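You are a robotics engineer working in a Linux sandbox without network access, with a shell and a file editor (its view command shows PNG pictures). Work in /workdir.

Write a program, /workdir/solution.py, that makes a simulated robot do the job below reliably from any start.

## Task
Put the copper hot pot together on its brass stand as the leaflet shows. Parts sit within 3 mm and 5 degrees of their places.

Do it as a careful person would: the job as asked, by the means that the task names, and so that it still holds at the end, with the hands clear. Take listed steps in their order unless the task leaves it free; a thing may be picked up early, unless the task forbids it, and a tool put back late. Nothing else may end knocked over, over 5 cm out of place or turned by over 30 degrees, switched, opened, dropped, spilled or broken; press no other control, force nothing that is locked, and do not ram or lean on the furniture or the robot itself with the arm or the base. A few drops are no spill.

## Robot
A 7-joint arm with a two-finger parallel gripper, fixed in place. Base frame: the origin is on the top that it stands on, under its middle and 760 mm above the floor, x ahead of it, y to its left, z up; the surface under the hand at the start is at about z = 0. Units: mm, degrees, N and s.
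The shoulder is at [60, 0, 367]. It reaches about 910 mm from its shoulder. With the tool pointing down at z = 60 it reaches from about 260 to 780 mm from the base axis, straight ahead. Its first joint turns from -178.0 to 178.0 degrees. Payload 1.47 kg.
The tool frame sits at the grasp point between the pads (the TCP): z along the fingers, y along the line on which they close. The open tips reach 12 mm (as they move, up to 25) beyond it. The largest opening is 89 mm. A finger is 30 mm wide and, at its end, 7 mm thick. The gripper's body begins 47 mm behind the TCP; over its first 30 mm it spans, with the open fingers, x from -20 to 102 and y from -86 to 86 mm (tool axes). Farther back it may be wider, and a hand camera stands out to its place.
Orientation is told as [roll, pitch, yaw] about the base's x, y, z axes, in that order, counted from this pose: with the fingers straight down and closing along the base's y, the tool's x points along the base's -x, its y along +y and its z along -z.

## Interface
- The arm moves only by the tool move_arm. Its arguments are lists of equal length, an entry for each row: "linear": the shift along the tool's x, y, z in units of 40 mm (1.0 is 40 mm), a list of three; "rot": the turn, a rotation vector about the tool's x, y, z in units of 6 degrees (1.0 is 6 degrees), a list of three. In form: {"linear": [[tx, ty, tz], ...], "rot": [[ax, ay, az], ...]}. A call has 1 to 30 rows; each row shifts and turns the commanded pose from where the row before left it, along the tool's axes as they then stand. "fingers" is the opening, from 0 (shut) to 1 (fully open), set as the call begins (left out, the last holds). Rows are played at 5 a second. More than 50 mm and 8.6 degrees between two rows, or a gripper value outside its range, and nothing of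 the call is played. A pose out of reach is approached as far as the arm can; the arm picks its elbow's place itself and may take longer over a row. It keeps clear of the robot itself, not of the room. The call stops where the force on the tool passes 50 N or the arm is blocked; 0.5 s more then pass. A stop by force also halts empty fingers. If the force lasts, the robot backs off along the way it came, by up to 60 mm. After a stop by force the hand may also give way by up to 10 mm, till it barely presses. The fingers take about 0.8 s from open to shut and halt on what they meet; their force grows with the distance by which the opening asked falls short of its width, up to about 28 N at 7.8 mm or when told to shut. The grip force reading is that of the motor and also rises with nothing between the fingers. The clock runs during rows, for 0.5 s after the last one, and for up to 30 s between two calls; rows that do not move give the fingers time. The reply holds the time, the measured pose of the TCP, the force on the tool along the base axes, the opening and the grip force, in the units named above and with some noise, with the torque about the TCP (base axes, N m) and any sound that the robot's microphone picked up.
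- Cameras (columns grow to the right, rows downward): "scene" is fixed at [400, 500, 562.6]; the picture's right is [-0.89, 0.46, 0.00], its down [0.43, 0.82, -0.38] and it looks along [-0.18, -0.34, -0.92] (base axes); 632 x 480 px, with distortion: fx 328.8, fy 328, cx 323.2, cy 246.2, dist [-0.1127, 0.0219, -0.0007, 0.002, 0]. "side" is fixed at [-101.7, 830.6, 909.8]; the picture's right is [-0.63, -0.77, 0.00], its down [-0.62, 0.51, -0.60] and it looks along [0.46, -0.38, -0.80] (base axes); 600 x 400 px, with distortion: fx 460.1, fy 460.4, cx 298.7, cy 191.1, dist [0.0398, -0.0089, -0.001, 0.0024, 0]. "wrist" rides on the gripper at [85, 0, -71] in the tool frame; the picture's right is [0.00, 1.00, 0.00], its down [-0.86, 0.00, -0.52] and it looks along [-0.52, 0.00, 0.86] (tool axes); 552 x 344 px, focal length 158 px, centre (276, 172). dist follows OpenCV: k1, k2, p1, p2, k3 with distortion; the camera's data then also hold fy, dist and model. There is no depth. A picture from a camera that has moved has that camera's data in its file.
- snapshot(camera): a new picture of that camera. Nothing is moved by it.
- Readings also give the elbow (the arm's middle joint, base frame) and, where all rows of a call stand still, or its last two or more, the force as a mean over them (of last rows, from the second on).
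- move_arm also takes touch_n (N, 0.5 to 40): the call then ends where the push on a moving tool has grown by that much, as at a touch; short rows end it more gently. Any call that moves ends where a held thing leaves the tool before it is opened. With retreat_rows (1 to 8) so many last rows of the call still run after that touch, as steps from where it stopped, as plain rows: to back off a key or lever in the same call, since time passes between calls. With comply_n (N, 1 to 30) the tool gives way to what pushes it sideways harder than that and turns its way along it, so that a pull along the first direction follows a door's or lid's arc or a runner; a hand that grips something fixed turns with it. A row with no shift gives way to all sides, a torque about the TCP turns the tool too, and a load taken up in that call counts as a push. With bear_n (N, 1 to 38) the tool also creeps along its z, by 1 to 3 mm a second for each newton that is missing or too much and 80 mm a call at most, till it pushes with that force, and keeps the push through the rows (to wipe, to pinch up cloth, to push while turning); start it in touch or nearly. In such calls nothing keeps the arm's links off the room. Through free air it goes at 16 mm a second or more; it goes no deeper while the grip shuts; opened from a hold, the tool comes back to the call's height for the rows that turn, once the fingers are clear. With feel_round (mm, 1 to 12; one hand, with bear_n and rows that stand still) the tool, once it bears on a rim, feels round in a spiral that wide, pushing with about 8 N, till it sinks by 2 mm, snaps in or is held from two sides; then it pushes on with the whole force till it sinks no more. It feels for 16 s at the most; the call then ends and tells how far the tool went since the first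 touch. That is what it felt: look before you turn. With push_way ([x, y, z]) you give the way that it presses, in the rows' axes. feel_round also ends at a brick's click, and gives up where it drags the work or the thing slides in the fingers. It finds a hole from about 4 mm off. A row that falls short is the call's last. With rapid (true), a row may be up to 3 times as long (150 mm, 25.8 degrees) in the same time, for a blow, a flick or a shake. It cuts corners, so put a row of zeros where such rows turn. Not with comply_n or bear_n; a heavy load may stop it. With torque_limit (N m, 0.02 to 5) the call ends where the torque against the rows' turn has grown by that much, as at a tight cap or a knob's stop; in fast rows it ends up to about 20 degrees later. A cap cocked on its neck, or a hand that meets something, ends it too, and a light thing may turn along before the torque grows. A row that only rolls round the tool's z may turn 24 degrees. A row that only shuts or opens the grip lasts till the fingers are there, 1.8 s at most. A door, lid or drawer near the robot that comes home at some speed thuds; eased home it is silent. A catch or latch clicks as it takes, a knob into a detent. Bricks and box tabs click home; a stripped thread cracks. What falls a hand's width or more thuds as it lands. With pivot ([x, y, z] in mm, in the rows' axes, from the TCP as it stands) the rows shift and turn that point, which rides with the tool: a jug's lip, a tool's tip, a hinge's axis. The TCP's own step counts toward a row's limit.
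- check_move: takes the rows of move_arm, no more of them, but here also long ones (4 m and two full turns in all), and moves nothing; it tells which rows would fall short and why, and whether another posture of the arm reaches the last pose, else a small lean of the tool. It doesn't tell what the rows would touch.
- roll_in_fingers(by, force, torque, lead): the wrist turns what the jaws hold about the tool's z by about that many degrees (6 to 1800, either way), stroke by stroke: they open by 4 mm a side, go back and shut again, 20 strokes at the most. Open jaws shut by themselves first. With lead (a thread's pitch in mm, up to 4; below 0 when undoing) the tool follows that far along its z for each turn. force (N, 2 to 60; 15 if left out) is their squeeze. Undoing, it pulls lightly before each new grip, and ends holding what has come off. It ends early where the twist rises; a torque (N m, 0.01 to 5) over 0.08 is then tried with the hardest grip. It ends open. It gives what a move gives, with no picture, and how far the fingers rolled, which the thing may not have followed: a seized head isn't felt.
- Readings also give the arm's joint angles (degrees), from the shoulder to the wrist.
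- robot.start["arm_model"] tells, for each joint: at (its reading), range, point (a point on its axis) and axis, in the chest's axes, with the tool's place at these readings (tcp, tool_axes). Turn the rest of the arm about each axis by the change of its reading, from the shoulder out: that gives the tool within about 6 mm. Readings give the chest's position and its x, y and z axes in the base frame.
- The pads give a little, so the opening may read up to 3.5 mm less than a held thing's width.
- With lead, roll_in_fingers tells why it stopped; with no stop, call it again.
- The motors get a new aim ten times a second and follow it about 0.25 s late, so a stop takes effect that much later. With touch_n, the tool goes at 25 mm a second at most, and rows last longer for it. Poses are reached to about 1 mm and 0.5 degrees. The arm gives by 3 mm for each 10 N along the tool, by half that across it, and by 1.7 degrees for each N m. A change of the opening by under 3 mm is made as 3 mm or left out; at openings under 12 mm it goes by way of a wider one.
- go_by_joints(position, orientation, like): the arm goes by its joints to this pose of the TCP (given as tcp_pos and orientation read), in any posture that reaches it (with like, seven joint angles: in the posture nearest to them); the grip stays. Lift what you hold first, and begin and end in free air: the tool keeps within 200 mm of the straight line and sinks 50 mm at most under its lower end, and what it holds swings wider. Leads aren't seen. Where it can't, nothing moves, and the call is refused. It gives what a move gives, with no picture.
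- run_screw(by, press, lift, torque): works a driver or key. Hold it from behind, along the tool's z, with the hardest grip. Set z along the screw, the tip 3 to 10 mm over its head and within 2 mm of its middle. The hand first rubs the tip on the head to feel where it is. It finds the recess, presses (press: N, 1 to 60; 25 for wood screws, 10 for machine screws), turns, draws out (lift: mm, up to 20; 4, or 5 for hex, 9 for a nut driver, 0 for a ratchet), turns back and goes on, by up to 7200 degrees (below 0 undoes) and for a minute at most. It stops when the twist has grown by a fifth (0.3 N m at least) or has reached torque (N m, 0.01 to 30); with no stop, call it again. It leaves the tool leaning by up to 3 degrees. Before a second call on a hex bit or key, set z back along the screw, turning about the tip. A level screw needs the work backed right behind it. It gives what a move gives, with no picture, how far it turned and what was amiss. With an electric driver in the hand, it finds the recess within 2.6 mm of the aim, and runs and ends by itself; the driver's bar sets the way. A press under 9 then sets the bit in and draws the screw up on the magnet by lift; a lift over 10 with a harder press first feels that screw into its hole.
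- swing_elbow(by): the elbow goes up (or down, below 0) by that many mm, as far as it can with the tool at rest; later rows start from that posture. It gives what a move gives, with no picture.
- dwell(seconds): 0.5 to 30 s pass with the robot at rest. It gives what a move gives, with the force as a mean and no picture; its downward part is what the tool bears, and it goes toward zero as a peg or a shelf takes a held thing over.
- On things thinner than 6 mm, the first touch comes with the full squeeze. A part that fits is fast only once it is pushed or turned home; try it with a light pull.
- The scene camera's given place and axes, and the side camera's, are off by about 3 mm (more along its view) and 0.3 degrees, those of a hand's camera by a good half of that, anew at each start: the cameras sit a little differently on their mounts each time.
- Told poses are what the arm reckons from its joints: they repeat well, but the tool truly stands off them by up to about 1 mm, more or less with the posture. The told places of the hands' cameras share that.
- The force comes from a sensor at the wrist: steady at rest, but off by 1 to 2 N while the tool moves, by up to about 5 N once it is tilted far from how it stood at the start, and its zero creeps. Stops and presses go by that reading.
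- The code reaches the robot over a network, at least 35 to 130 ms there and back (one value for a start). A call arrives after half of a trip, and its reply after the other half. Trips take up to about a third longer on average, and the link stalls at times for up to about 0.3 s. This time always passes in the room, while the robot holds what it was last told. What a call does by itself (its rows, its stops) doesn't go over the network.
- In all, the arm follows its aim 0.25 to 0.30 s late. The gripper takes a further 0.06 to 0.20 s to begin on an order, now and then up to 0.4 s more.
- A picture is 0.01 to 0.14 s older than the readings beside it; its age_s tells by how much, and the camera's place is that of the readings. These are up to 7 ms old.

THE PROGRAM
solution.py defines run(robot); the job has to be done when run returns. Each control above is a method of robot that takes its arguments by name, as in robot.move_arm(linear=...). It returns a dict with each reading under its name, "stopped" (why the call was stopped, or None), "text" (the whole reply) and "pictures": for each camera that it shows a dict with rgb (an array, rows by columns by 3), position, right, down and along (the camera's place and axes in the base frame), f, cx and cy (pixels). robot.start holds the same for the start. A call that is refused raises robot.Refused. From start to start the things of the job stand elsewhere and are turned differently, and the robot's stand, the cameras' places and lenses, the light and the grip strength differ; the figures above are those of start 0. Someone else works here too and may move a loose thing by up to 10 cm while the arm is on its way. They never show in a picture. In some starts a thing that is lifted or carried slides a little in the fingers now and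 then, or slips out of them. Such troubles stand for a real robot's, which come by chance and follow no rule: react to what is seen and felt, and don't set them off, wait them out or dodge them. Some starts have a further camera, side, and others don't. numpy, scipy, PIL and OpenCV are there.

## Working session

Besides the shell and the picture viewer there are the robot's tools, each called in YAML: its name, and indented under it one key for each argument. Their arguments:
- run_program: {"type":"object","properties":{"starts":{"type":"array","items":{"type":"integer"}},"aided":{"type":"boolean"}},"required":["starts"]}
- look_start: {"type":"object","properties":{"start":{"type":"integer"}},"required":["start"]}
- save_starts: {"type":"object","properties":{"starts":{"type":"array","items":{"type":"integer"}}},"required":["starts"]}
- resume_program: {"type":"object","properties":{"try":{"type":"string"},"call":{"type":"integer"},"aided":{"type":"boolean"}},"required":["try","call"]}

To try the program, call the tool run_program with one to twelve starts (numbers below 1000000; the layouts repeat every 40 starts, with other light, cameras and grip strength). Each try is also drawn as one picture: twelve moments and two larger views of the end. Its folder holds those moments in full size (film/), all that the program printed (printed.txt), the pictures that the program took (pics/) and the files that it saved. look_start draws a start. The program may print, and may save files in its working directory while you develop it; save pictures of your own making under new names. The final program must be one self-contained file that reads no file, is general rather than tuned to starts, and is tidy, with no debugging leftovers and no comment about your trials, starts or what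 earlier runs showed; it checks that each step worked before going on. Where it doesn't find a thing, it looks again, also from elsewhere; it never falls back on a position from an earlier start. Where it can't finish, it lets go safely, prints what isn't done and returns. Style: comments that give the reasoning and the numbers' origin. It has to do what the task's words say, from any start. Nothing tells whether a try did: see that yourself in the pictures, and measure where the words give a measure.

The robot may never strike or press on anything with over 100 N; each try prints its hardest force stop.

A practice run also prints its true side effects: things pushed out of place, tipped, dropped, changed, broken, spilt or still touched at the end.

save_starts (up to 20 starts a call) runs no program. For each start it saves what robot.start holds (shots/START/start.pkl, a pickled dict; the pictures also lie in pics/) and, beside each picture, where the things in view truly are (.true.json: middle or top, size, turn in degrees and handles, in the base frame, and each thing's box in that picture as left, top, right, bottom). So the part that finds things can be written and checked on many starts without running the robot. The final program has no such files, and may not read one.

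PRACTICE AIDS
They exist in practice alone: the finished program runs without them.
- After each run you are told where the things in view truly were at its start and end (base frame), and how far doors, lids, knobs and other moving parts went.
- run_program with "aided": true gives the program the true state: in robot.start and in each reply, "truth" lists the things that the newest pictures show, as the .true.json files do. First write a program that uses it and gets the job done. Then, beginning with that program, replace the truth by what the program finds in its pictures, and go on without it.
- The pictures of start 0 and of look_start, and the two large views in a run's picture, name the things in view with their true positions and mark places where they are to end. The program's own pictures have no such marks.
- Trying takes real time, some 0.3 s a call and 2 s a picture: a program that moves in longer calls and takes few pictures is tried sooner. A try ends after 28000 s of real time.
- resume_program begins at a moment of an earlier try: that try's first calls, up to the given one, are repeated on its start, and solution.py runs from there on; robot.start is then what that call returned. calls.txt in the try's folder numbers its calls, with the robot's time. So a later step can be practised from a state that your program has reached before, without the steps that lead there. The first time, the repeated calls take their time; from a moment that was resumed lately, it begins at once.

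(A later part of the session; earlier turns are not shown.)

View /tmp/m_b.png

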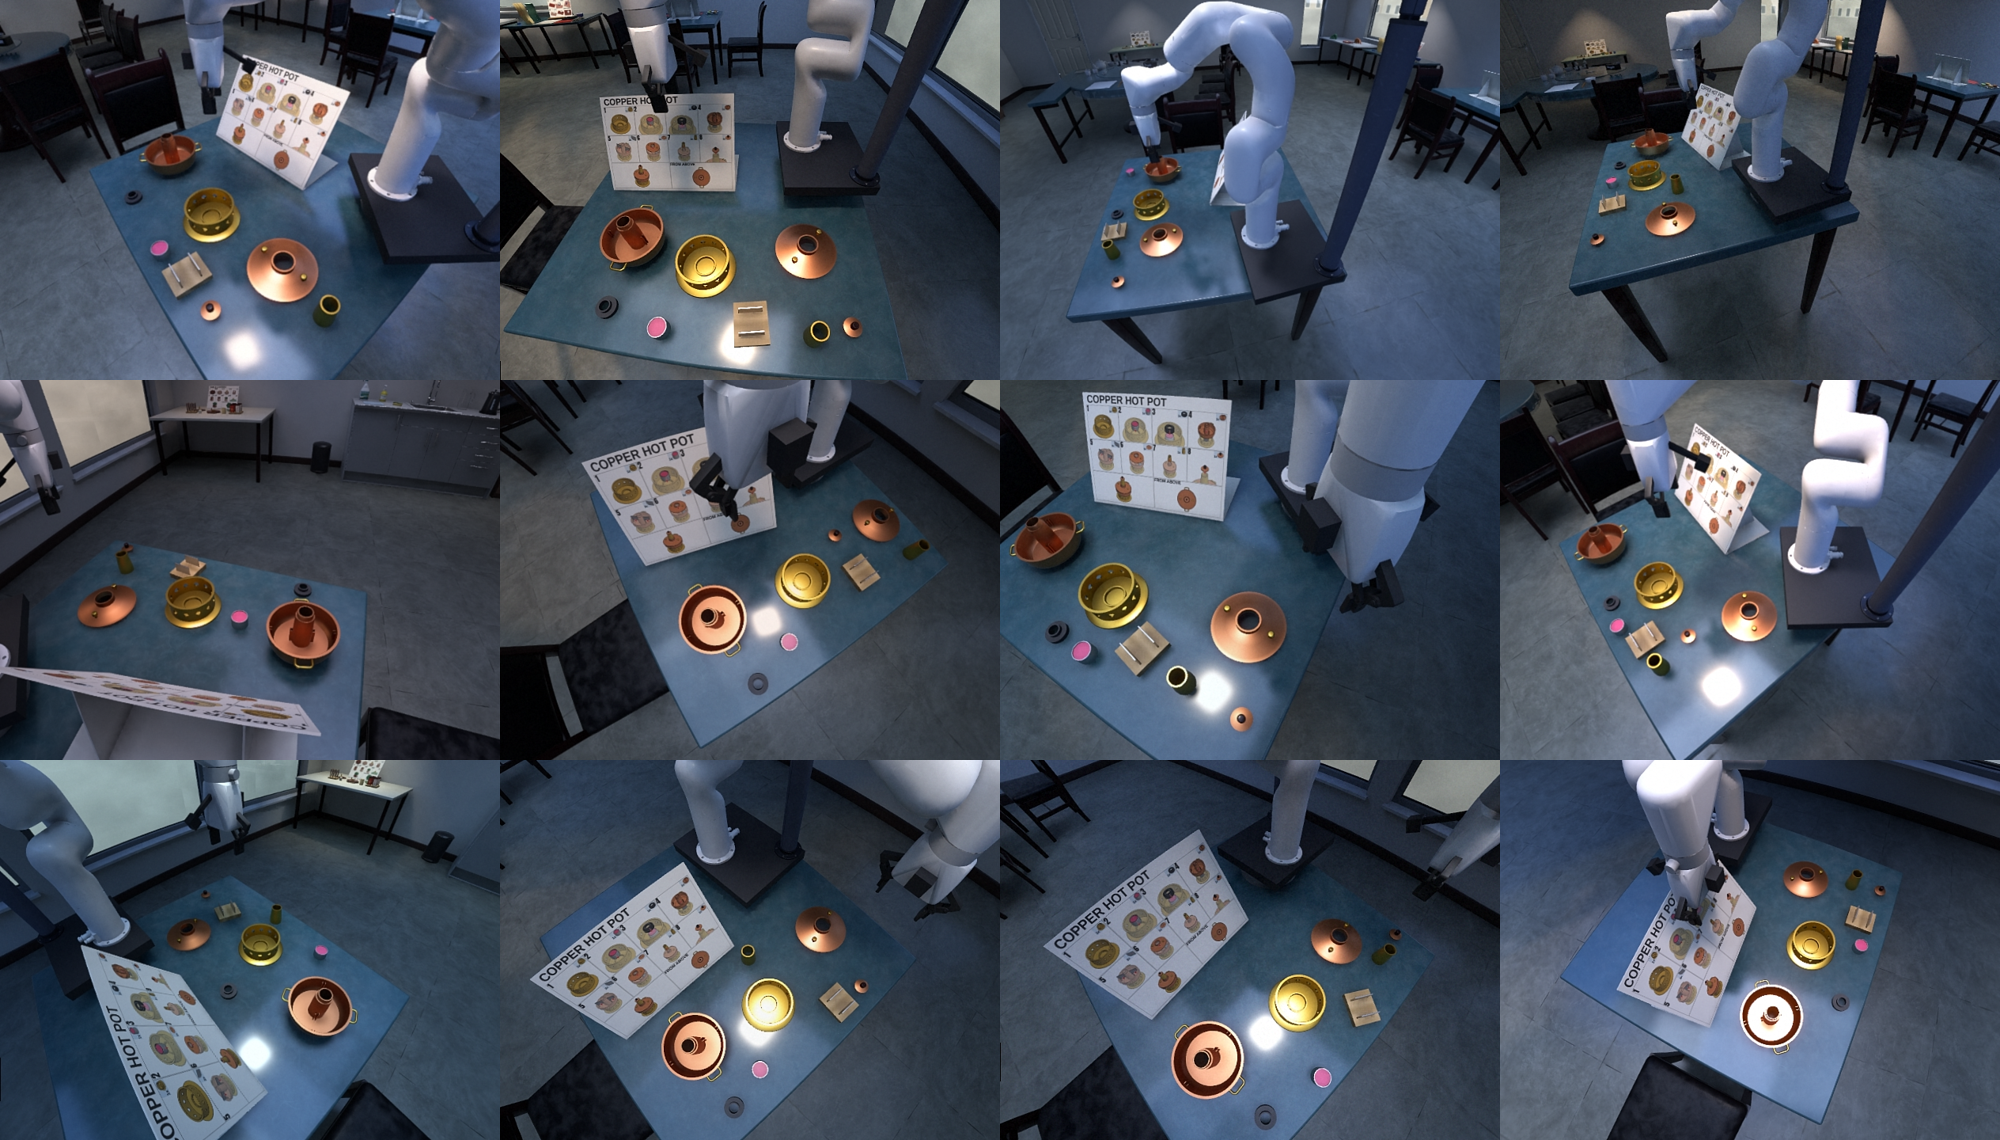

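```bash
cd /workdir; mkdir -p dev; cat > dev/truth.py <<'E'
import json,glob,pickle,numpy as np
def things(i):
    T={}
    for f in sorted(glob.glob(f'/workdir/shots/{i}/pics/*.true.json')):
        for t in json.load(open(f))['things']:
            T[(t['name'],tuple(t['centre']))]=t
    return list(T.values())
def start(i): return pickle.load(open(f'/workdir/shots/{i}/start.pkl','rb'))
SHORT={'steel fuel cup':'cup','black flame ring':'ring','copper chimney pot':'pot','steel divider':'div','copper ring lid':'lid','brass flue':'flue','damper cap':'cap','brass burner stand':'stand','leaflet':'leaf','divider rack':'rack'}
E
cd dev; python3 -c "
from truth import *
for i in range(40):
    T=sorted(things(i),key=lambda t:list(SHORT).index(t['name']))
    print(i,' '.join('%s %d@%d'%(SHORT[t['name']],np.hypot(t['centre'][0]-60,t['centre'][1]),np.degrees(np.arctan2(t['centre'][1],t['centre'][0]-60)))+('/%d'%t['yaw'] if SHORT[t['name']] in ('pot','stand','leaf') else '') for t in T if SHORT[t['name']]!='rack'))
"; cat ../shots/4/pics/000_scene.true.json
```

```text
0 cup 681@52 ring 767@44 pot 614@32/172 div 598@74 div 551@74 lid 350@83 flue 537@84 cap 608@66 stand 494@54/175 leaf 422@5/177
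1 cup 551@-11 ring 654@4 pot 751@-11/-128 div 560@26 div 513@27 lid 322@38 flue 563@16 cap 557@47 stand 471@4/130 leaf 403@-36/138
2 cup 684@-56 ring 557@-52 pot 620@-71/85 div 446@-23 div 398@-23 lid 215@-24 flue 464@-35 cap 427@-4 stand 383@-50/85
3 cup 622@9 ring 569@-5 pot 663@-17/131 div 510@27 div 471@23 lid 260@39 flue 448@39 cap 576@14 stand 471@4/130 leaf 419@-42/123
4 cup 715@64 ring 801@52 pot 694@38/-175 div 697@77 div 652@75 lid 414@94 flue 595@88 cap 406@62 stand 579@60/175 leaf 404@25/-171
5 cup 637@8 ring 685@0 pot 704@-15/-50 div 521@26 div 475@24 lid 377@46 flue 589@18 cap 553@46 stand 471@4/130 leaf 364@-44/127
6 cup 599@14 ring 715@-2 pot 661@-17/109 div 570@23 div 523@22 lid 343@33 flue 363@55 cap 528@33 stand 471@4/130 leaf 409@-44/135
7 cup 667@56 ring 725@45 pot 590@35/174 div 587@73 div 542@71 lid 354@86 flue 568@86 cap 554@95 stand 494@54/175 leaf 434@5/179
8 cup 823@-51 ring 638@-31 pot 676@-59/-112 div 602@-22 div 557@-23 lid 379@-23 flue 537@-12 cap 492@0 stand 524@-41/85 leaf 473@-90/74
9 cup 613@-30 ring 682@-42 pot 651@-58/87 div 576@-16 div 530@-18 lid 343@-2 flue 332@-29 cap 575@0 stand 492@-36/85 leaf 458@-83/101
10 cup 556@-8 ring 769@-4 pot 679@-17/-37 div 572@20 div 524@19 lid 309@33 flue 463@42 cap 564@49
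11 cup 588@-47 ring 706@-52 pot 601@-66/-92 div 428@-19 div 382@-20 lid 290@9 flue 441@6 cap 269@-24 stand 417@-45/85 leaf 409@-96/71
12 cup 660@20 ring 702@12 pot 697@-8/93 div 585@27 div 538@27 lid 396@46 flue 562@39 cap 579@52
13 cup 593@18 ring 624@9 pot 716@-9/135 div 547@25 div 501@24 lid 227@38 flue 513@35 cap 409@30 stand 471@4/130 leaf 442@-46/125
14 cup 690@-48 ring 419@-68 pot 677@-66/-158 div 431@-18 div 384@-17 lid 235@-26 flue 570@-30 cap 403@4 stand 487@-45/85
15 cup 674@55 ring 760@48 pot 600@40/172 div 630@81 div 583@81 lid 417@98 flue 357@61 cap 622@89 stand 511@62/175
16 cup 676@-41 ring 763@-52 pot 660@-65/93 div 566@-26 div 518@-25 lid 332@-18 flue 457@-7 cap 457@6 stand 487@-45/85
17 cup 595@-24 ring 686@-39 pot 652@-57/37 div 567@-14 div 520@-15 lid 306@-8 flue 467@0 cap 571@0 stand 492@-36/85 leaf 446@-77/92
18 cup 790@4 ring 711@16 pot 678@-5/49 div 626@32 div 582@30 lid 424@30 flue 512@56 cap 559@47 stand 552@11/130 leaf 379@-32/144
19 cup 724@63 ring 798@53 pot 669@41/-95 div 615@74 div 567@74 lid 422@93 flue 686@85 cap 644@92
20 cup 707@13 ring 760@1 pot 651@-8/-142 div 674@25 div 626@25 lid 419@33 flue 643@53 cap 626@40 leaf 380@-31/141
21 cup 622@11 ring 728@-3 pot 601@-15/39 div 559@27 div 513@25 lid 284@40 flue 443@36 cap 459@49 stand 471@4/130
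22 cup 724@54 ring 811@51 pot 706@40/-90 div 692@74 div 645@73 lid 418@84 flue 693@85 cap 590@91 leaf 419@16/157
23 cup 594@16 ring 681@3 pot 648@-15/135 div 521@29 div 473@28 lid 277@33 flue 436@40 cap 502@55 stand 471@4/130 leaf 386@-45/111
24 cup 606@-29 ring 339@-48 pot 599@-53/20 div 526@-7 div 479@-8 lid 265@-6 flue 508@14 cap 533@5 stand 464@-31/85
25 cup 588@13 ring 537@-12 pot 695@-18/51 div 489@27 div 441@28 lid 280@30 flue 462@50 cap 561@50
26 cup 687@3 ring 753@-6 pot 600@-15/53 div 511@31 div 464@33 lid 282@27 flue 556@53 cap 580@21 stand 471@4/130 leaf 421@-35/132
27 cup 553@10 ring 649@-5 pot 568@-18/141 div 502@23 div 459@21 lid 271@39 flue 414@63 cap 450@35 stand 402@5/130 leaf 389@-46/125
28 cup 714@-4 ring 351@-14 pot 636@-16/-118 div 522@25 div 475@23 lid 262@23 flue 392@47 cap 549@51 stand 471@4/130 leaf 430@-44/133
29 cup 472@-68 ring 648@-40 pot 740@-59/87 div 522@-23 div 474@-23 lid 284@-24 flue 474@1 cap 486@-11 leaf 444@-91/80
30 cup 726@-48 ring 825@-54 pot 633@-59/92 div 603@-22 div 556@-23 lid 356@-23 flue 567@-12 cap 536@3 stand 524@-41/85 leaf 441@-84/92
31 cup 433@4 ring 635@25 pot 606@-2/122 div 624@36 div 576@36 lid 371@56 flue 505@58 cap 620@56 stand 504@21/130
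32 cup 678@-15 ring 495@24 pot 512@-15/137 div 410@34 div 362@34 lid 199@33 flue 458@55 cap 345@51 stand 402@5/130
33 cup 595@-3 ring 658@4 pot 727@-14/-83 div 564@28 div 516@27 lid 311@43 flue 540@44 cap 471@50 stand 471@4/130
34 cup 695@-3 ring 792@-9 pot 663@-19/30 div 567@26 div 520@25 lid 311@37 flue 536@39 cap 489@47
35 cup 654@2 ring 587@-6 pot 694@-20/-55 div 531@28 div 484@28 lid 201@31 flue 484@44 cap 586@19 stand 471@4/130 leaf 400@-46/132
36 cup 719@13 ring 817@3 pot 685@-7/148 div 646@31 div 603@29 lid 368@32 flue 515@32 cap 570@50
37 cup 711@11 ring 826@1 pot 724@-8/147 div 611@28 div 565@29 lid 348@28 flue 490@53 cap 547@42 stand 552@11/130 leaf 465@-33/118
38 cup 436@48 ring 761@51 pot 708@38/-78 div 705@74 div 657@74 lid 474@91 flue 424@68 cap 672@86 leaf 431@17/172
39 cup 631@-54 ring 740@-63 pot 540@-70/88 div 417@-18 div 370@-19 lid 197@-11 flue 488@-37 cap 373@8 stand 383@-50/85
{"time_s": 0.0, "things": [{"name": "steel fuel cup", "centre": [373.0, 643.0, 15.0], "size": [44.0, 44.0, 30.0], "yaw": -68.0, "tilt": 0, "foot_top_z": [0.0, 30.0], "box": [177, 295, 200, 316]}, {"name": "black flame ring", "centre": [545.0, 638.0, 10.0], "size": [52.0, 52.0, 20.0], "yaw": 74.0, "tilt": 0, "foot_top_z": [0.0, 20.0], "box": [148, 244, 169, 265]}, {"name": "copper chimney pot", "centre": [603.0, 433.0, 56.0], "size": [164.0, 207.0, 112.0], "yaw": -175.0, "tilt": 0, "foot_top_z": [0.0, 112.0], "box": [174, 159, 241, 218]}, {"name": "steel divider", "centre": [215.0, 680.0, 27.0], "size": [52.0, 3.0, 41.0], "yaw": 10.0, "tilt": 0, "foot_top_z": [6.0, 47.0], "box": [199, 361, 221, 379]}, {"name": "steel divider", "centre": [224.0, 632.0, 27.0], "size": [52.0, 3.0, 41.0], "yaw": -170.0, "tilt": 0, "foot_top_z": [6.0, 47.0], "box": [214, 344, 235, 361]}, {"name": "copper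 ring lid", "centre": [29.0, 413.0, 19.0], "size": [164.0, 164.0, 37.0], "yaw": -155.0, "tilt": 0, "foot_top_z": [0.0, 37.0], "box": [322, 320, 397, 397]}, {"name": "brass flue", "centre": [74.0, 595.0, 33.0], "size": [46.0, 46.0, 66.0], "yaw": -148.0, "tilt": 0, "foot_top_z": [0.0, 66.0], "box": [268, 386, 293, 410]}, {"name": "damper cap", "centre": [247.0, 361.0, 15.0], "size": [42.0, 42.0, 30.0], "yaw": 107.0, "tilt": 0, "foot_top_z": [0.0, 30.0], "box": [306, 264, 323, 281]}, {"name": "leaflet", "centre": [424.0, 177.0, 133.0], "size": [420.0, 193.0, 265.0], "yaw": -171.0, "tilt": 0, "foot_top_z": [0.0, 265.0], "box": [248, 61, 427, 257]}, {"name": "brass burner stand", "centre": [346.0, 504.0, 29.0], "size": [156.0, 156.0, 58.0], "yaw": 175.0, "tilt": 0, "foot_top_z": [0.0, 58.0], "box": [210, 247, 275, 312]}]}
```

look_start:
  start: 7

```text
time: 0.0
tcp_pos: [423.7, 144.1, 329.1]
orientation: [0.0, 0.0, 0.1]
force: [0.0, 0.0, 0.0]
ft_torque: [0.0, 0.0, 0.0]
finger_gap: 88.9
grip_force: 0.0
joint angles: [73.6, -22.6, -46.8, 131.6, -18.0, 65.4, -143.3]
elbow: [74.0, -87.1, 650.9]
chest position: [-0.1, 0.2, 367.0]
chest axes: [[1.0, 0.0, 0.0], [0.0, 1.0, 0.0], [0.0, 0.0, 1.0]]
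pictures: runs/003_start7/pics/000_scene.png, runs/003_start7/pics/000_wrist.png, runs/003_start7/pics/000_side.png
```

```bash
cd /workdir; python3 -c "
from PIL import Image
im=Image.open('shots/12/pics/000_scene.png').crop((90,5,310,185)).resize((1320,1080),Image.LANCZOS); im.save('/tmp/a.png')"
```

```text
(no output)
```

View /tmp/a.png

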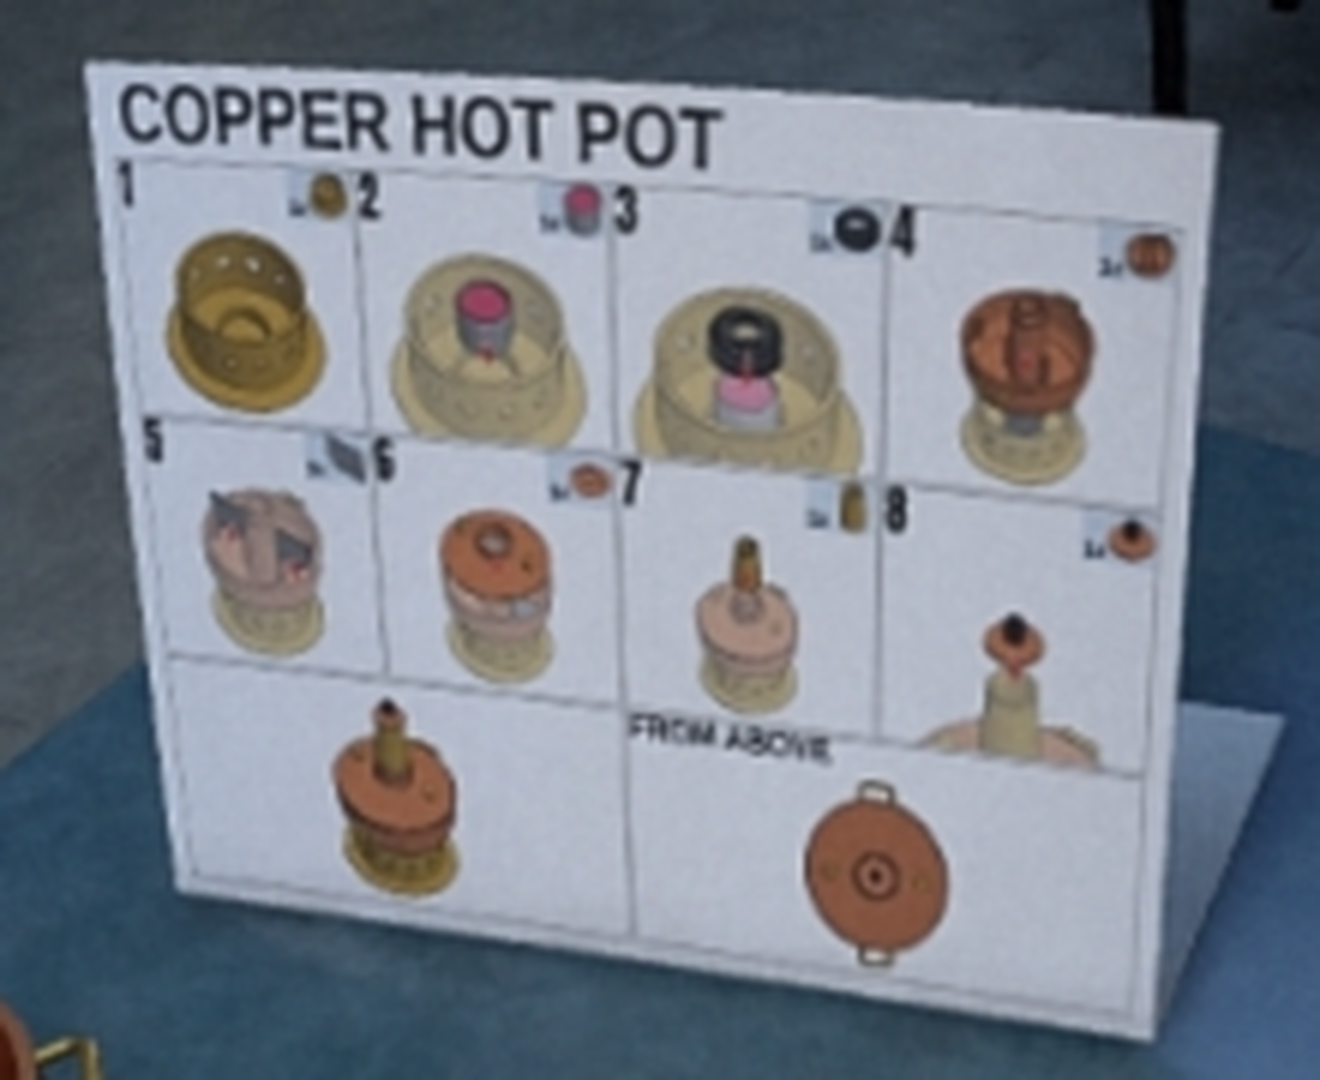

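View /workdir/runs/003_start7/pics/000_scene.png

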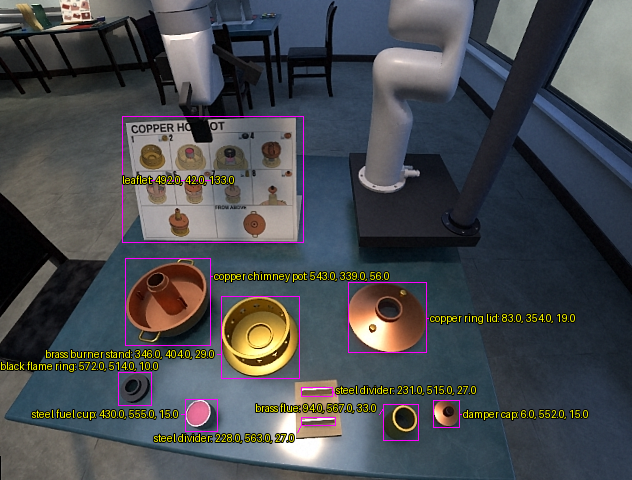

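```bash
cd /workdir; cat > dev/lib0.py <<'E'
import numpy as np, pickle, time
from scipy.spatial.transform import Rotation as Rot
R0=np.diag([-1.,1,-1])
CAMP=np.array([85.,0,-71]); 
def Rof(o): return Rot.from_euler('xyz',o,degrees=True).as_matrix()@R0
def oof(R): return Rot.from_matrix(R@R0).as_euler('xyz',degrees=True)
def Rz(a): return Rot.from_euler('z',a,degrees=True).as_matrix()
def Ry(a): return Rot.from_euler('y',a,degrees=True).as_matrix()
def Rx(a): return Rot.from_euler('x',a,degrees=True).as_matrix()
def hand(az,lean=0):
    "camera side towards azimuth az; fingers lean that way too"
    return Rz(az)@Ry(-lean)@np.diag([1.,-1,-1])
class Arm:
    def __init__(s,robot):
        s.r=robot; s.last=robot.start; s.n=0; s.truth={}
        s.note(robot.start)
    def note(s,r):
        if 'tcp_pos' in r: s.last=r
        return r
    @property
    def p(s): return np.array(s.last['tcp_pos'],float)
    @property
    def R(s): return Rof(s.last['orientation'])
    def rows(s,p,R,step=40,turn=7):
        p0,Ra=s.p,s.R
        rv=Rot.from_matrix(Ra.T@R).as_rotvec(degrees=True)
        n=int(max(1,np.ceil(np.linalg.norm(p-p0)/step),np.ceil(np.linalg.norm(rv)/turn)))
        L=[];Q=[]
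        for i in range(n):
            Ri=Ra@Rot.from_rotvec(rv*i/n,degrees=True).as_matrix()
            L.append((Ri.T@(p-p0)/n/40).tolist());Q.append((rv/n/6).tolist())
        return L,Q
    def go(s,p,R=None,step=40,turn=7,**k):
        p=np.array(p,float); R=s.R if R is None else R
        L,Q=s.rows(p,R,step,turn)
        for i in range(0,len(L),30):
            r=s.note(s.r.move_arm(linear=L[i:i+30],rot=Q[i:i+30],**k))
            if r['stopped']: break
        print('go',p.round(1),'err',(s.p-p).round(1),Rot.from_matrix(s.R@R.T).as_rotvec(degrees=True).round(2),r['stopped'],r['joint angles'],r['force'],r['finger_gap'],r['grip_force'],list(r['pictures']),r['time'])
        return r
    def joints(s,p,R,like=None):
        k={} if like is None else dict(like=list(map(float,like)))
        r=s.note(s.r.go_by_joints(position=list(map(float,p)),orientation=oof(R).tolist(),**k))
        print('joints',r['text']); return r
    def grip(s,mm):
        r=s.note(s.r.move_arm(linear=[[0,0,0]],rot=[[0,0,0]],fingers=mm/89.))
        print('grip',mm,r['finger_gap'],r['grip_force'],r['tcp_pos'],r['force'],r['ft_torque'],r['stopped']); return r
    def snap(s,name,cam='wrist'):
        r=s.r.snapshot(camera=cam); s.note(r)
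        d=dict(r['pictures'][cam]); d['tcp']=s.p; d['R']=s.R; d['truth']=r.get('truth'); d['gap']=s.last['finger_gap']
        pickle.dump(d,open(f'v_{s.n:03d}_{name}.pkl','wb')); s.n+=1
        return r
    def look(s,target,az,elev,dist):
        "camera at azimuth az / elevation elev from the target"
        R=hand(az,elev-58.9)
        c=np.array(target)+dist*np.array([np.cos(np.radians(elev))*np.cos(np.radians(az)),np.cos(np.radians(elev))*np.sin(np.radians(az)),np.sin(np.radians(elev))])
        return c-R@CAMP,R
E
cat > dev/e1.py <<'E'
def run(robot):
    a=Arm(robot)
    print(robot.start['truth'])
    T={t['name']:t for t in (robot.start['truth'] if isinstance(robot.start['truth'],list) else robot.start['truth']['things'])}
    print([m for m in dir(robot) if not m.startswith('_')])
    a.go(a.p+[0,0,60])
    st=np.array(T['brass burner stand']['centre'])
    a.joints([st[0],st[1],300],hand(55),like=[55,0,0,120,0,60,0])
    r=a.snap('over'); print(r['text'], r.keys())
    a.snap('over','scene'); a.snap('over','side')
    lf=np.array(T['leaflet']['centre'])
    for dx,z,d in ((0,133,260),(100,190,170),(-100,190,170),(-100,110,170),(100,110,170)):
        tg=np.array([lf[0]+dx,lf[1]+90-z*0.47,z])
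        a.go(*a.look(tg,87,35,d)); a.snap('leaf')
    a.go([st[0],st[1],260],hand(55))
    for az,el,d in ((55,60,190),(55,85,170),(145,60,190),(-35,60,190)):
        a.go(*a.look(st,az,el,d)); a.snap('stand')
    a.go([st[0],st[1],220],hand(55))
    pt=np.array(T['copper chimney pot']['centre'])
    for az,el,d in ((82,60,230),(82,85,200),(-8,85,200),(-8,60,230),(-98,60,230),(37,60,230),(172,60,230)):
        a.go(*a.look(pt,az,el,d)); a.snap('pot')
    for n in ('steel fuel cup','damper cap','divider rack','brass flue','copper ring lid'):
        c=np.array(T[n]['centre']); az=np.degrees(np.arctan2(c[1],c[0]-60))
        a.go([a.p[0],a.p[1],200]); 
        p,R=a.look(c,az,80,160+c[2]); a.go([p[0],p[1],200],R)
        for da,el,d in ((0,80,140),(0,60,150),(90,60,150)):
            a.go(*a.look(c,az+da,el,d+c[2]+(35 if 'rack' in n else 0))); a.snap(n.split()[-1])
    a.go([a.p[0],a.p[1],200]); 
E
cat dev/lib0.py dev/e1.py > solution.py
```

```text
(no output)
```

run_program:
  starts: [0]
  aided: true

```text
start 0: the program ran to its end; ended at 93 s after 80 calls; force stops 0; side effects: none; picture: runs/004_start0/film.png
truly, at the start (base frame, mm): steel fuel cup middle [477.0, 539.0, 15.0], turned 91.0 degrees; black flame ring middle [607.0, 538.0, 10.0], turned 108.0 degrees; copper chimney pot middle [578.0, 330.0, 56.0], turned 172.0 degrees; steel divider middle [215.0, 578.0, 27.0], turned -13.0 degrees; steel divider middle [204.0, 532.0, 27.0], turned 167.0 degrees; copper ring lid middle [98.0, 348.0, 19.0], turned 64.0 degrees; brass flue middle [113.0, 535.0, 33.0], turned 174.0 degrees; damper cap middle [298.0, 560.0, 15.0], turned 4.0 degrees; brass burner stand middle [346.0, 404.0, 29.0], turned 175.0 degrees; leaflet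 middle [481.0, 40.0, 133.0], turned 177.0 degrees; divider rack middle [209.0, 555.0, 9.0], turned 167.0 degrees
truly, at the end (base frame, mm): steel fuel cup middle [477.0, 539.0, 15.0], turned 91.0 degrees; black flame ring middle [607.0, 538.0, 10.0], turned 108.0 degrees; copper chimney pot middle [578.0, 330.0, 56.0], turned 172.0 degrees; steel divider middle [215.0, 578.0, 27.0], turned -13.0 degrees; steel divider middle [204.0, 532.0, 27.0], turned 167.0 degrees; copper ring lid middle [98.0, 348.0, 19.0], turned 64.0 degrees; brass flue middle [113.0, 535.0, 33.0], turned 174.0 degrees; damper cap middle [298.0, 560.0, 15.0], turned 4.0 degrees; divider rack middle [209.0, 555.0, 9.0], turned 167.0 degrees; brass burner stand middle [346.0, 404.0, 29.0], turned 175.0 degrees
5.3] err [-0.4 -0.2  0.6] [-0.18  0.08  0.13] None [17.2, 86.9, 81.7, 86.8, -85.4, 81.4, -53.7] [-0.5, 0.5, 0.0] 88.8 0.0 [] 60.4
go [298.6 559.4 200. ] err [0.2 0.  0.5] [ 0.09 -0.04 -0.  ] None [16.9, 78.6, 90.2, 85.5, -77.7, 90.5, -54.6] [0.1, 0.2, -0.1] 88.8 0.1 [] 61.6
go [202.7 531.4 200. ] err [-0.2 -0.1 -1. ] [-0.07 -0.27 -0.18] None [1.1, 76.1, 90.5, 122.0, -94.6, 69.5, 51.5] [-0.4, -0.2, 0.0] 88.8 0.0 [] 64.8
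go [203.4 534.   93.4] err [-1.1  0.1  0.2] [-0.05  0.21 -0.  ] None [4.4, 82.5, 77.4, 119.8, -107.1, 62.0, 54.8] [-0.6, -0.3, 0.1] 88.8 0.0 [] 66.0
go [212.5 567.9 104.4] err [1.2 0.1 0.6] [-0.12 -0.07  0.13] None [21.2, 82.1, 80.8, 94.3, -83.5, 79.6, 39.3] [-0.3, 0.1, -0.2] 88.8 0.1 [] 68.0
go [196.1 558.5 104.4] err [ 0.1 -0.3 -0.3] [0.22 0.04 0.12] None [20.0, 84.2, 82.8, 97.1, -84.4, 81.2, -48.8] [-0.1, 0.0, 0.0] 88.8 0.1 [] 71.3
go [196.2 558.2 200. ] err [ 0.  -0.2  0.4] [ 0.   0.  -0.1] None [19.6, 78.1, 91.4, 95.8, -77.3, 89.2, -49.5] [-0.2, 0.3, -0.2] 88.8 0.0 [] 72.6
go [111.  514.9 200. ] err [ 0.1 -0.1 -0.9] [ 0.09 -0.1   0.12] None [5.1, 75.9, 91.9, 128.8, -94.8, 69.3, 53.0] [-0.1, -0.2, 0.0] 88.8 0.1 [] 75.5
go [110.7 511.4 106.5] err [-0.8  0.1  0.6] [-0.11 -0.08  0.12] None [7.4, 81.4, 79.6, 128.6, -107.7, 64.1, 56.8] [-0.2, 0.0, -0.1] 88.8 0.0 [] 76.8
go [113.8 542.8 118.9] err [-0.2 -0.2 -0.5] [-0.18  0.22 -0.04] None [23.2, 80.9, 83.2, 105.4, -83.4, 80.4, 43.3] [-0.4, -0.3, -0.1] 88.8 0.1 [] 78.0
go [105.2 535.8 118.9] err [ 0.5  0.8 -0.2] [ 0.2  -0.02 -0.15] None [22.6, 83.2, 85.0, 106.4, -84.2, 82.4, -45.9] [-0.4, 0.1, 0.0] 88.8 0.0 [] 81.2
go [105.7 536.6 200. ] err [-0.1  0.1  0.8] [ 0.   0.  -0.2] None [22.3, 78.1, 93.1, 104.9, -77.0, 89.0, -46.6] [-0.2, 0.3, -0.3] 88.8 0.1 [] 82.6
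go [ 95.5 325.5 200. ] err [ 0.6 -0.6  0.3] [ 0.09 -0.1  -0.  ] None [-31.4, 82.2, 103.9, 166.1, -91.9, 72.9, 54.4] [0.0, -0.3, 0.0] 88.8 0.0 [] 86.0
go [ 95.2 322.   78.7] err [ 1.2  0.2 -0.6] [-0.05 -0.46  0.25] None [-24.7, 79.7, 71.8, 163.5, -124.0, 64.2, 61.8] [-0.2, -0.1, 0.2] 88.8 0.1 [] 87.4
go [ 98.1 348.9  92.7] err [-1.3 -0.9 -0.5] [-0.37  0.34  0.24] None [-7.4, 80.8, 83.0, 146.4, -91.1, 77.7, 54.6] [0.1, 0.4, 0.0] 88.8 0.1 [] 88.7
go [ 97.1 348.1  92.7] err [ 0.1  1.  -0.3] [ 0.02  0.2  -0.37] None [-7.5, 80.8, 82.9, 145.7, -89.9, 77.4, -35.9] [-0.4, 0.1, -0.2] 88.8 0.0 [] 91.9
go [ 97.2 349.1 200. ] err [-0.5 -1.5  0.8] [ 0.2  -0.02  0.2 ] None [-10.4, 78.1, 102.7, 144.9, -72.2, 86.4, -38.1] [0.0, 0.0, -0.2] 88.8 0.0 [] 93.2
```

```bash
cd /workdir; ls runs/004_start0 runs/004_start0/pics| head -100 | tr '\n' ' '; cut -c1-260 runs/004_start0/printed.txt | head -60; head -20 runs/004_start0/calls.txt | cut -c1-200
```

```text
runs/004_start0: calls.txt film film.png pics printed.txt solution.py v_000_over.pkl v_001_over.pkl v_002_over.pkl v_003_leaf.pkl v_004_leaf.pkl v_005_leaf.pkl v_006_leaf.pkl v_007_leaf.pkl v_008_stand.pkl v_009_stand.pkl v_010_stand.pkl v_011_stand.pkl v_012_pot.pkl v_013_pot.pkl v_014_pot.pkl v_015_pot.pkl v_016_pot.pkl v_017_pot.pkl v_018_pot.pkl v_019_cup.pkl v_020_cup.pkl v_021_cup.pkl v_022_cap.pkl v_023_cap.pkl v_024_cap.pkl v_025_rack.pkl v_026_rack.pkl v_027_rack.pkl v_028_flue.pkl v_029_flue.pkl v_030_flue.pkl v_031_lid.pkl v_032_lid.pkl v_033_lid.pkl  runs/004_start0/pics: 000_scene.json 000_scene.png 000_side.json 000_side.png 000_wrist.json 000_wrist.png 003_wrist.json 003_wrist.png 004_scene.json 004_scene.png 005_side.json 005_side.png 007_wrist.json 007_wrist.png 009_wrist.json 009_wrist.png 012_wrist.json 012_wrist.png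 014_wrist.json 014_wrist.png 016_wrist.json 016_wrist.png 020_wrist.json 020_wrist.png 022_wrist.json 022_wrist.png 025_wrist.json 025_wrist.png 027_wrist.json 027_wrist.png 031_wrist.json 031_wrist.png 033_wrist.json 033_wrist.png 035_wrist.json 035_wrist.png 037_wrist.json 037_wrist.png 039_wrist.json 039_wrist.png 042_wrist.json 042_wrist.png 044_wrist.json 044_wrist.png 050_wrist.json 050_wrist.png 052_wrist.json 052_wrist.png 054_wrist.json 054_wrist.png 059_wrist.json 059_wrist.png 062_wrist.json 062_wrist.png 064_wrist.json 064_wrist.png 069_wrist.json [{'name': 'steel fuel cup', 'centre': [477.0, 539.0, 15.0], 'size': [44.0, 44.0, 30.0], 'yaw': 91.0, 'tilt': 0, 'foot_top_z': [0.0, 30.0]}, {'name': 'black flame ring', 'centre': [607.0, 538.0, 10.0], 'size': [52.0, 52.0, 20.0], 'yaw': 108.0, 'tilt': 0, 'foot_
['Refused', 'start']
go [353.6 292.4 345.7] err [-1.1 -0.4 -0.8] [0. 0. 0.] None [39.4, -11.4, 5.1, 126.1, 1.1, 65.3, -135.9] [-0.5, 0.1, -0.1] 88.8 0.1 [] 1.0
joints time: 4.4
tcp_pos: [345.7, 404.1, 300.0]
orientation: [0.0, -0.2, -125.0]
force: [-0.4, 0.3, -0.1]
ft_torque: [-0.05, -0.06, 0.0]
finger_gap: 88.8
grip_force: 0.0
joint angles: [55.4, 6.4, -0.7, 113.8, 0.1, 60.0, -0.3]
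elbow: [109.0, 69.1, 651.9]
chest position: [-0.0, 0.0, 367.0]
chest axes: [[1.0, 0.0, 0.0], [0.0, 1.0, 0.0], [0.0, 0.0, 1.0]]
taken dict_keys(['stopped', 'text', 'taken', 'truth', 'pictures'])
go [486.6 173.8 251.7] err [ 0.  -0.3 -0.7] [ 0.1  -0.1   0.04] None [39.9, 13.2, -9.3, 113.7, -19.0, 67.9, -47.0] [-0.8, 0.5, -0.3] 88.8 0.1 [] 6.6
go [582.7  73.4 257. ] err [0.2 0.5 0.2] [ 0.1  -0.01 -0.1 ] None [31.7, 21.6, -16.9, 102.8, -18.1, 65.5, -62.6] [-0.1, 0.3, 0.3] 88.8 0.0 [] 8.1
go [382.7  73.4 257. ] err [-0.1 -0.6 -0.2] [-0.02 -0.37 -0.04] None [37.5, -13.2, -11.4, 143.0, -26.0, 64.6, -45.9] [-0.8, 0.0, -0.2] 88.8 0.0 [] 9.9
go [382.7 111.  177. ] err [-0.5 -0.   0.6] [-0.08  0.46  0.3 ] None [39.0, 1.0, -9.1, 143.1, -25.0, 52.5, -39.3] [-0.2, 0.4, 0.0] 88.8 0.1 [] 11.2
go [582.7 111.  177. ] err [ 0.3 -0.5 -0. ] [ 0.09 -0.1  -0.36] None [31.5, 30.4, -13.3, 103.0, -18.0, 58.1, -56.1] [-0.4, 0.8, -0.3] 88.8 0.0 [] 13.1
go [346. 404. 260.] err [-0.9  0.1  0. ] [-0.36  0.01 -0.1 ] None [52.3, 9.0, 2.7, 117.4, -0.7, 53.9, 0.4] [-0.4, 0.0, -0.2] 88.8 0.0 [] 15.7
go [352.5 413.3 120.9] err [0.5 1.  0.5] [0.42 0.07 0.21] None [54.3, 25.2, 0.4, 121.4, 0.2, 32.1, -0.7] [-0.5, 0.3, -0.1] 88.8 0.0 [] 17.9
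go [328.6 379.2  97.2] err [-0.1 -0.8  0.2] [-0.05 -0.07 -0.04] None [54.2, 23.5, 0.5, 148.9, 0.5, -18.5, -0.9] [0.0, -0.1, -0.4] 88.8 0.0 [] 19.7
go [336.7 410.5 120.9] err [-0.3  0.6  0.4] [-0.14 -0.02  0.  ] None [16.2, 31.5, 40.0, 121.3, -31.3, 38.0, -67.6] [-0.3, -0.2, -0.3] 88.8 0.1 [] 23.2
go [355.3 397.5 120.9] err [5.1 3.2 9.3] [  1.5   -0.9  -48.28] stopped in row 21: the arm was blocked (forearm on something outside); the commanded pose is now the measured one [-14.9, 85.8, 89.3, 115.8, -88.1, 87.9, -175.9] [-0.6, 0.2, -0.2] 88.8 0.0 [] 28.1
go [346. 404. 220.] err [ 15.6  -2.5 -86.9] [   2.44   -0.88 -138.18] None [-14.9, 85.5, 89.4, 115.8, -88.1, 87.9, -175.9] [-0.4, 0.2, -0.2] 88.8 0.1 [] 29.0
go [582.4 361.1 182.6] err [-220.7   40.3  -49.4] [   2.92    1.28 -165.15] None [-14.9, 85.5, 89.4, 115.8, -88.1, 87.9, -175.8] [-0.4, 0.2, -0.2] 88.8 0.1 [] 29.8
go [574.1 302.6 154.1] err [-212.3   98.7  -20.9] [   3.25   37.3  -160.93] None [-14.9, 85.5, 89.4, 115.8, -88.1, 87.9, -175.8] [-0.3, 0.2, -0.2] 88.8 0.1 [] 30.6
go [550.6 333.9 154.1] err [-188.8   67.4  -21. ] [ 21.36  17.93 -73.47] None [-14.9, 85.5, 89.4, 115.8, -88.1, 87.9, -175.8] [-0.5, 0.1, -0.2] 88.8 0.1 [] 31.5
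go [609.1 325.6 182.6] err [-247.2   75.7  -49.5] [  2.2   -0.86 -75.27] None [-14.9, 85.5, 89.4, 115.8, -88.1, 87.9, -175.8] [-0.3, 0.1, -0.3] 88.8 0.0 [] 32.3
go [573.6 298.9 182.6] err [-211.7  102.3  -49.5] [ 0.88 -2.02 14.72] None [-14.9, 85.5, 89.4, 115.8, -88.1, 87.9, -175.8] [-0.3, 0.2, -0.3] 88.8 0.0 [] 33.4
go [603.1 348.9 182.6] err [-241.2   52.3  -49.5] [ 2.6500e+00  5.0000e-02 -1.2026e+02] None [-14.9, 85.5, 89.4, 115.8, -88.1, 87.9, -175.8] [-0.5, 0.1, -0.2] 88.8 0.0 [] 34.3
go [546.9 334.4 182.6] err [-0.7 -0.5 -4.9] [ 0.15  0.38 -0.  ] None [-18.5, 81.0, 90.0, 90.7, -79.5, 90.1, -99.8] [-0.8, 0.2, 0.2] 88.8 0.0 [] 38.8
go [546.2 333.9 200. ] err [-1.  -0.5 -0.7] [-0.18  0.13  0.01] None [-18.4, 80.2, 92.4, 90.0, -78.7, 92.8, -99.9] [-0.4, -0.1, 0.1] 88.8 0.0 [] 39.6
go [462.7 520.5 200. ] err [ 0.1  0.7 -0.2] [ 0.16 -0.12 -0.17] None [-3.8, 78.6, 86.6, 96.3, -93.4, 69.4, 42.8] [-0.9, 0.2, -0.1] 88.8 0.1 [] 43.8
go [460.6 517.8  70.8] err [ 0.4 -1.3 -0.1] [-0.22  0.05  0.19] None [-2.3, 88.1, 76.1, 94.9, -104.5, 60.5, 45.5] [-0.4, 0.3, -0.2] 88.8 0.2 [] 45.4
go [476.3 538.1  85.3] err [0.6 0.1 0.2] [ 0.28  0.04 -0.17] None [17.4, 87.7, 79.7, 63.0, -83.7, 80.7, 27.8] [-0.8, 0.0, -0.3] 88.8 0.0 [] 46.6
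go [477.9 538.3  85.3] err [ 0.4 -0.5  1. ] [-0.1  -0.3   0.33] None [18.5, 89.3, 82.3, 60.2, -84.8, 83.3, -64.2] [0.2, 0.0, -0.3] 88.8 0.0 [] 49.9
go [478.3 537.8 200. ] err [-0.9  1.  -1.4] [-0.02  0.14 -0.1 ] None [19.4, 80.1, 87.2, 58.1, -79.4, 92.4, -65.0] [-0.2, 0.3, -0.5] 88.8 0.1 [] 51.1
go [288.9 538.5 200. ] err [0.5 0.4 0.2] [-0.15  0.16 -0.24] None [-1.2, 77.6, 89.7, 113.8, -94.4, 70.4, 48.8] [-0.1, -0.1, -0.3] 88.8 0.0 [] 54.4
go [287.5 535.3  70.8] err [-0.4  0.8  0.6] [ 0.09 -0.04 -0.17] None [1.2, 85.8, 75.5, 112.6, -109.1, 61.2, 53.3] [-0.3, 0.0, 0.0] 88.8 0.0 [] 55.8
go [297.6 559.   85.3] err [ 1.1 -0.5 -0.8] [ 0.18 -0.08  0.03] None [16.6, 84.6, 79.3, 88.9, -85.1, 78.4, 37.6] [-0.1, 0.2, 0.3] 88.8 0.1 [] 57.0
go [299.  559.6  85.3] err [-0.4 -0.2  0.6] [-0.18  0.08  0.13] None [17.2, 86.9, 81.7, 86.8, -85.4, 81.4, -53.7] [-0.5, 0.5, 0.0] 88.8 0.0 [] 60.4
go [298.6 559.4 200. ] err [0.2 0.  0.5] [ 0.09 -0.04 -0.  ] None [16.9, 78.6, 90.2, 85.5, -77.7, 90.5, -54.6] [0.1, 0.2, -0.1] 88.8 0.1 [] 61.6
go [202.7 531.4 200. ] err [-0.2 -0.1 -1. ] [-0.07 -0.27 -0.18] None [1.1, 76.1, 90.5, 122.0, -94.6, 69.5, 51.5] [-0.4, -0.2, 0.0] 88.8 0.0 [] 64.8
go [203.4 534.   93.4] err [-1.1  0.1  0.2] [-0.05  0.21 -0.  ] None [4.4, 82.5, 77.4, 119.8, -107.1, 62.0, 54.8] [-0.6, -0.3, 0.1] 88.8 0.0 [] 66.0
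go [212.5 567.9 104.4] err [1.2 0.1 0.6] [-0.12 -0.07  0.13] None [21.2, 82.1, 80.8, 94.3, -83.5, 79.6, 39.3] [-0.3, 0.1, -0.2] 88.8 0.1 [] 68.0
go [196.1 558.5 104.4] err [ 0.1 -0.3 -0.3] [0.22 0.04 0.12] None [20.0, 84.2, 82.8, 97.1, -84.4, 81.2, -48.8] [-0.1, 0.0, 0.0] 88.8 0.1 [] 71.3
go [196.2 558.2 200. ] err [ 0.  -0.2  0.4] [ 0.   0.  -0.1] None [19.6, 78.1, 91.4, 95.8, -77.3, 89.2, -49.5] [-0.2, 0.3, -0.2] 88.8 0.0 [] 72.6
go [111.  514.9 200. ] err [ 0.1 -0.1 -0.9] [ 0.09 -0.1   0.12] None [5.1, 75.9, 91.9, 128.8, -94.8, 69.3, 53.0] [-0.1, -0.2, 0.0] 88.8 0.1 [] 75.5
go [110.7 511.4 106.5] err [-0.8  0.1  0.6] [-0.11 -0.08  0.12] None [7.4, 81.4, 79.6, 128.6, -107.7, 64.1, 56.8] [-0.2, 0.0, -0.1] 88.8 0.0 [] 76.8
go [113.8 542.8 118.9] err [-0.2 -0.2 -0.5] [-0.18  0.22 -0.04] None [23.2, 80.9, 83.2, 105.4, -83.4, 80.4, 43.3] [-0.4, -0.3, -0.1] 88.8 0.1 [] 78.0
go [105.2 535.8 118.9] err [ 0.5  0.8 -0.2] [ 0.2  -0.02 -0.15] None [22.6, 83.2, 85.0, 106.4, -84.2, 82.4, -45.9] [-0.4, 0.1, 0.0] 88.8 0.0 [] 81.2
go [105.7 536.6 200. ] err [-0.1  0.1  0.8] [ 0.   0.  -0.2] None [22.3, 78.1, 93.1, 104.9, -77.0, 89.0, -46.6] [-0.2, 0.3, -0.3] 88.8 0.1 [] 82.6
go [ 95.5 325.5 200. ] err [ 0.6 -0.6  0.3] [ 0.09 -0.1  -0.  ] None [-31.4, 82.2, 103.9, 166.1, -91.9, 72.9, 54.4] [0.0, -0.3, 0.0] 88.8 0.0 [] 86.0
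go [ 95.2 322.   78.7] err [ 1.2  0.2 -0.6] [-0.05 -0.46  0.25] None [-24.7, 79.7, 71.8, 163.5, -124.0, 64.2, 61.8] [-0.2, -0.1, 0.2] 88.8 0.1 [] 87.4
go [ 98.1 348.9  92.7] err [-1.3 -0.9 -0.5] [-0.37  0.34  0.24] None [-7.4, 80.8, 83.0, 146.4, -91.1, 77.7, 54.6] [0.1, 0.4, 0.0] 88.8 0.1 [] 88.7
go [ 97.1 348.1  92.7] err [ 0.1  1.  -0.3] [ 0.02  0.2  -0.37] None [-7.5, 80.8, 82.9, 145.7, -89.9, 77.4, -35.9] [-0.4, 0.1, -0.2] 88.8 0.0 [] 91.9
go [ 97.2 349.1 200. ] err [-0.5 -1.5  0.8] [ 0.2  -0.02  0.2 ] None [-10.4, 78.1, 102.7, 144.9, -72.2, 86.4, -38.1] [0.0, 0.0, -0.2] 88.8 0.0 [] 93.2
1 1.0 s move_arm
2 4.4 s go_by_joints
3 4.5 s snapshot
4 4.6 s snapshot
5 4.6 s snapshot
6 6.6 s move_arm
7 6.7 s snapshot
8 8.1 s move_arm
9 8.2 s snapshot
10 9.9 s move_arm
11 10.0 s snapshot
12 11.2 s move_arm
13 11.3 s snapshot
14 13.1 s move_arm
15 13.1 s snapshot
16 15.7 s move_arm
17 17.9 s move_arm
18 18.0 s snapshot
19 19.7 s move_arm
20 19.8 s snapshot
```

View /workdir/runs/004_start0/film.png

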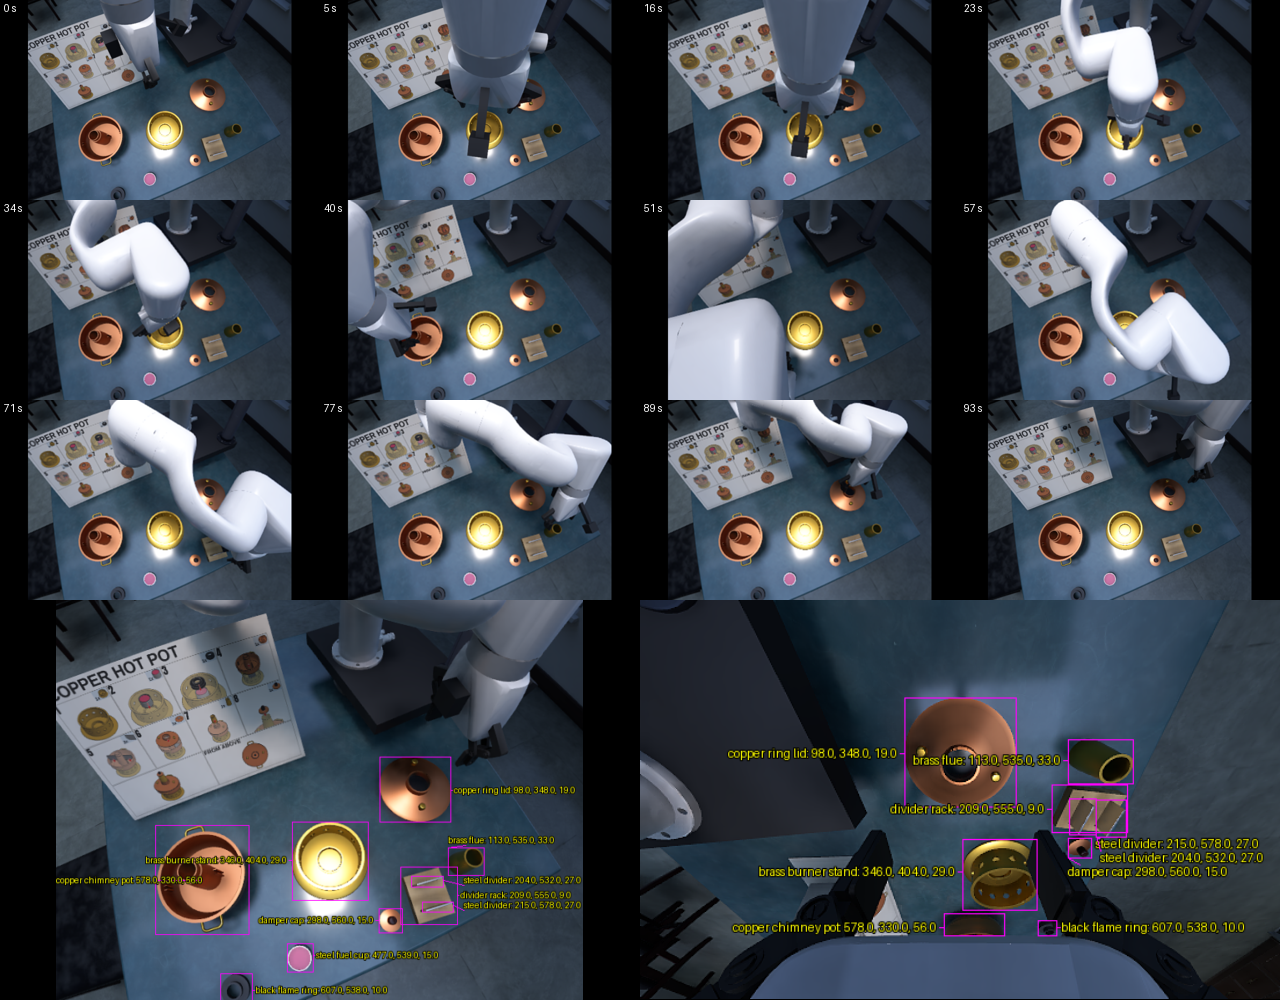

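```bash
cd /workdir; cat > dev/mont.py <<'E'
import sys,pickle,glob,numpy as np,cv2
def mont(files,out,cols=2,scale=1.7,crop=None,gamma=1.0):
    ims=[]
    for f in files:
        im=f if not isinstance(f,str) else (pickle.load(open(f,'rb'))['rgb'] if f.endswith('pkl') else cv2.imread(f)[...,::-1])
        if crop: im=im[crop[1]:crop[3],crop[0]:crop[2]]
        im=(255*(im/255.)**gamma).astype(np.uint8)
        im=cv2.resize(im,None,fx=scale,fy=scale,interpolation=cv2.INTER_CUBIC)
        if isinstance(f,str): cv2.putText(im,f.split('/')[-1],(4,14),0,0.5,(255,255,0),1)
        ims.append(im)
    h=max(i.shape[0] for i in ims);w=max(i.shape[1] for i in ims)
    W=np.zeros((h*((len(ims)+cols-1)//cols),w*cols,3),np.uint8)
    for n,i in enumerate(ims): W[h*(n//cols):h*(n//cols)+i.shape[0],w*(n%cols):w*(n%cols)+i.shape[1]]=i
    cv2.imwrite(out,W[...,::-1])
E
cd dev; python3 -c "
from mont import *
g=lambda p:sorted(glob.glob('../runs/004_start0/v_*'+p+'*'))
mont(g('leaf')[1:],'/tmp/a.png',2,2.6,(100,20,460,290),0.7)
mont(g('stand')+g('cup')[:1]+g('cap')[:1],'/tmp/b.png',2,2.4,(100,40,460,290),0.7)
"
```

```text
(no output)
```

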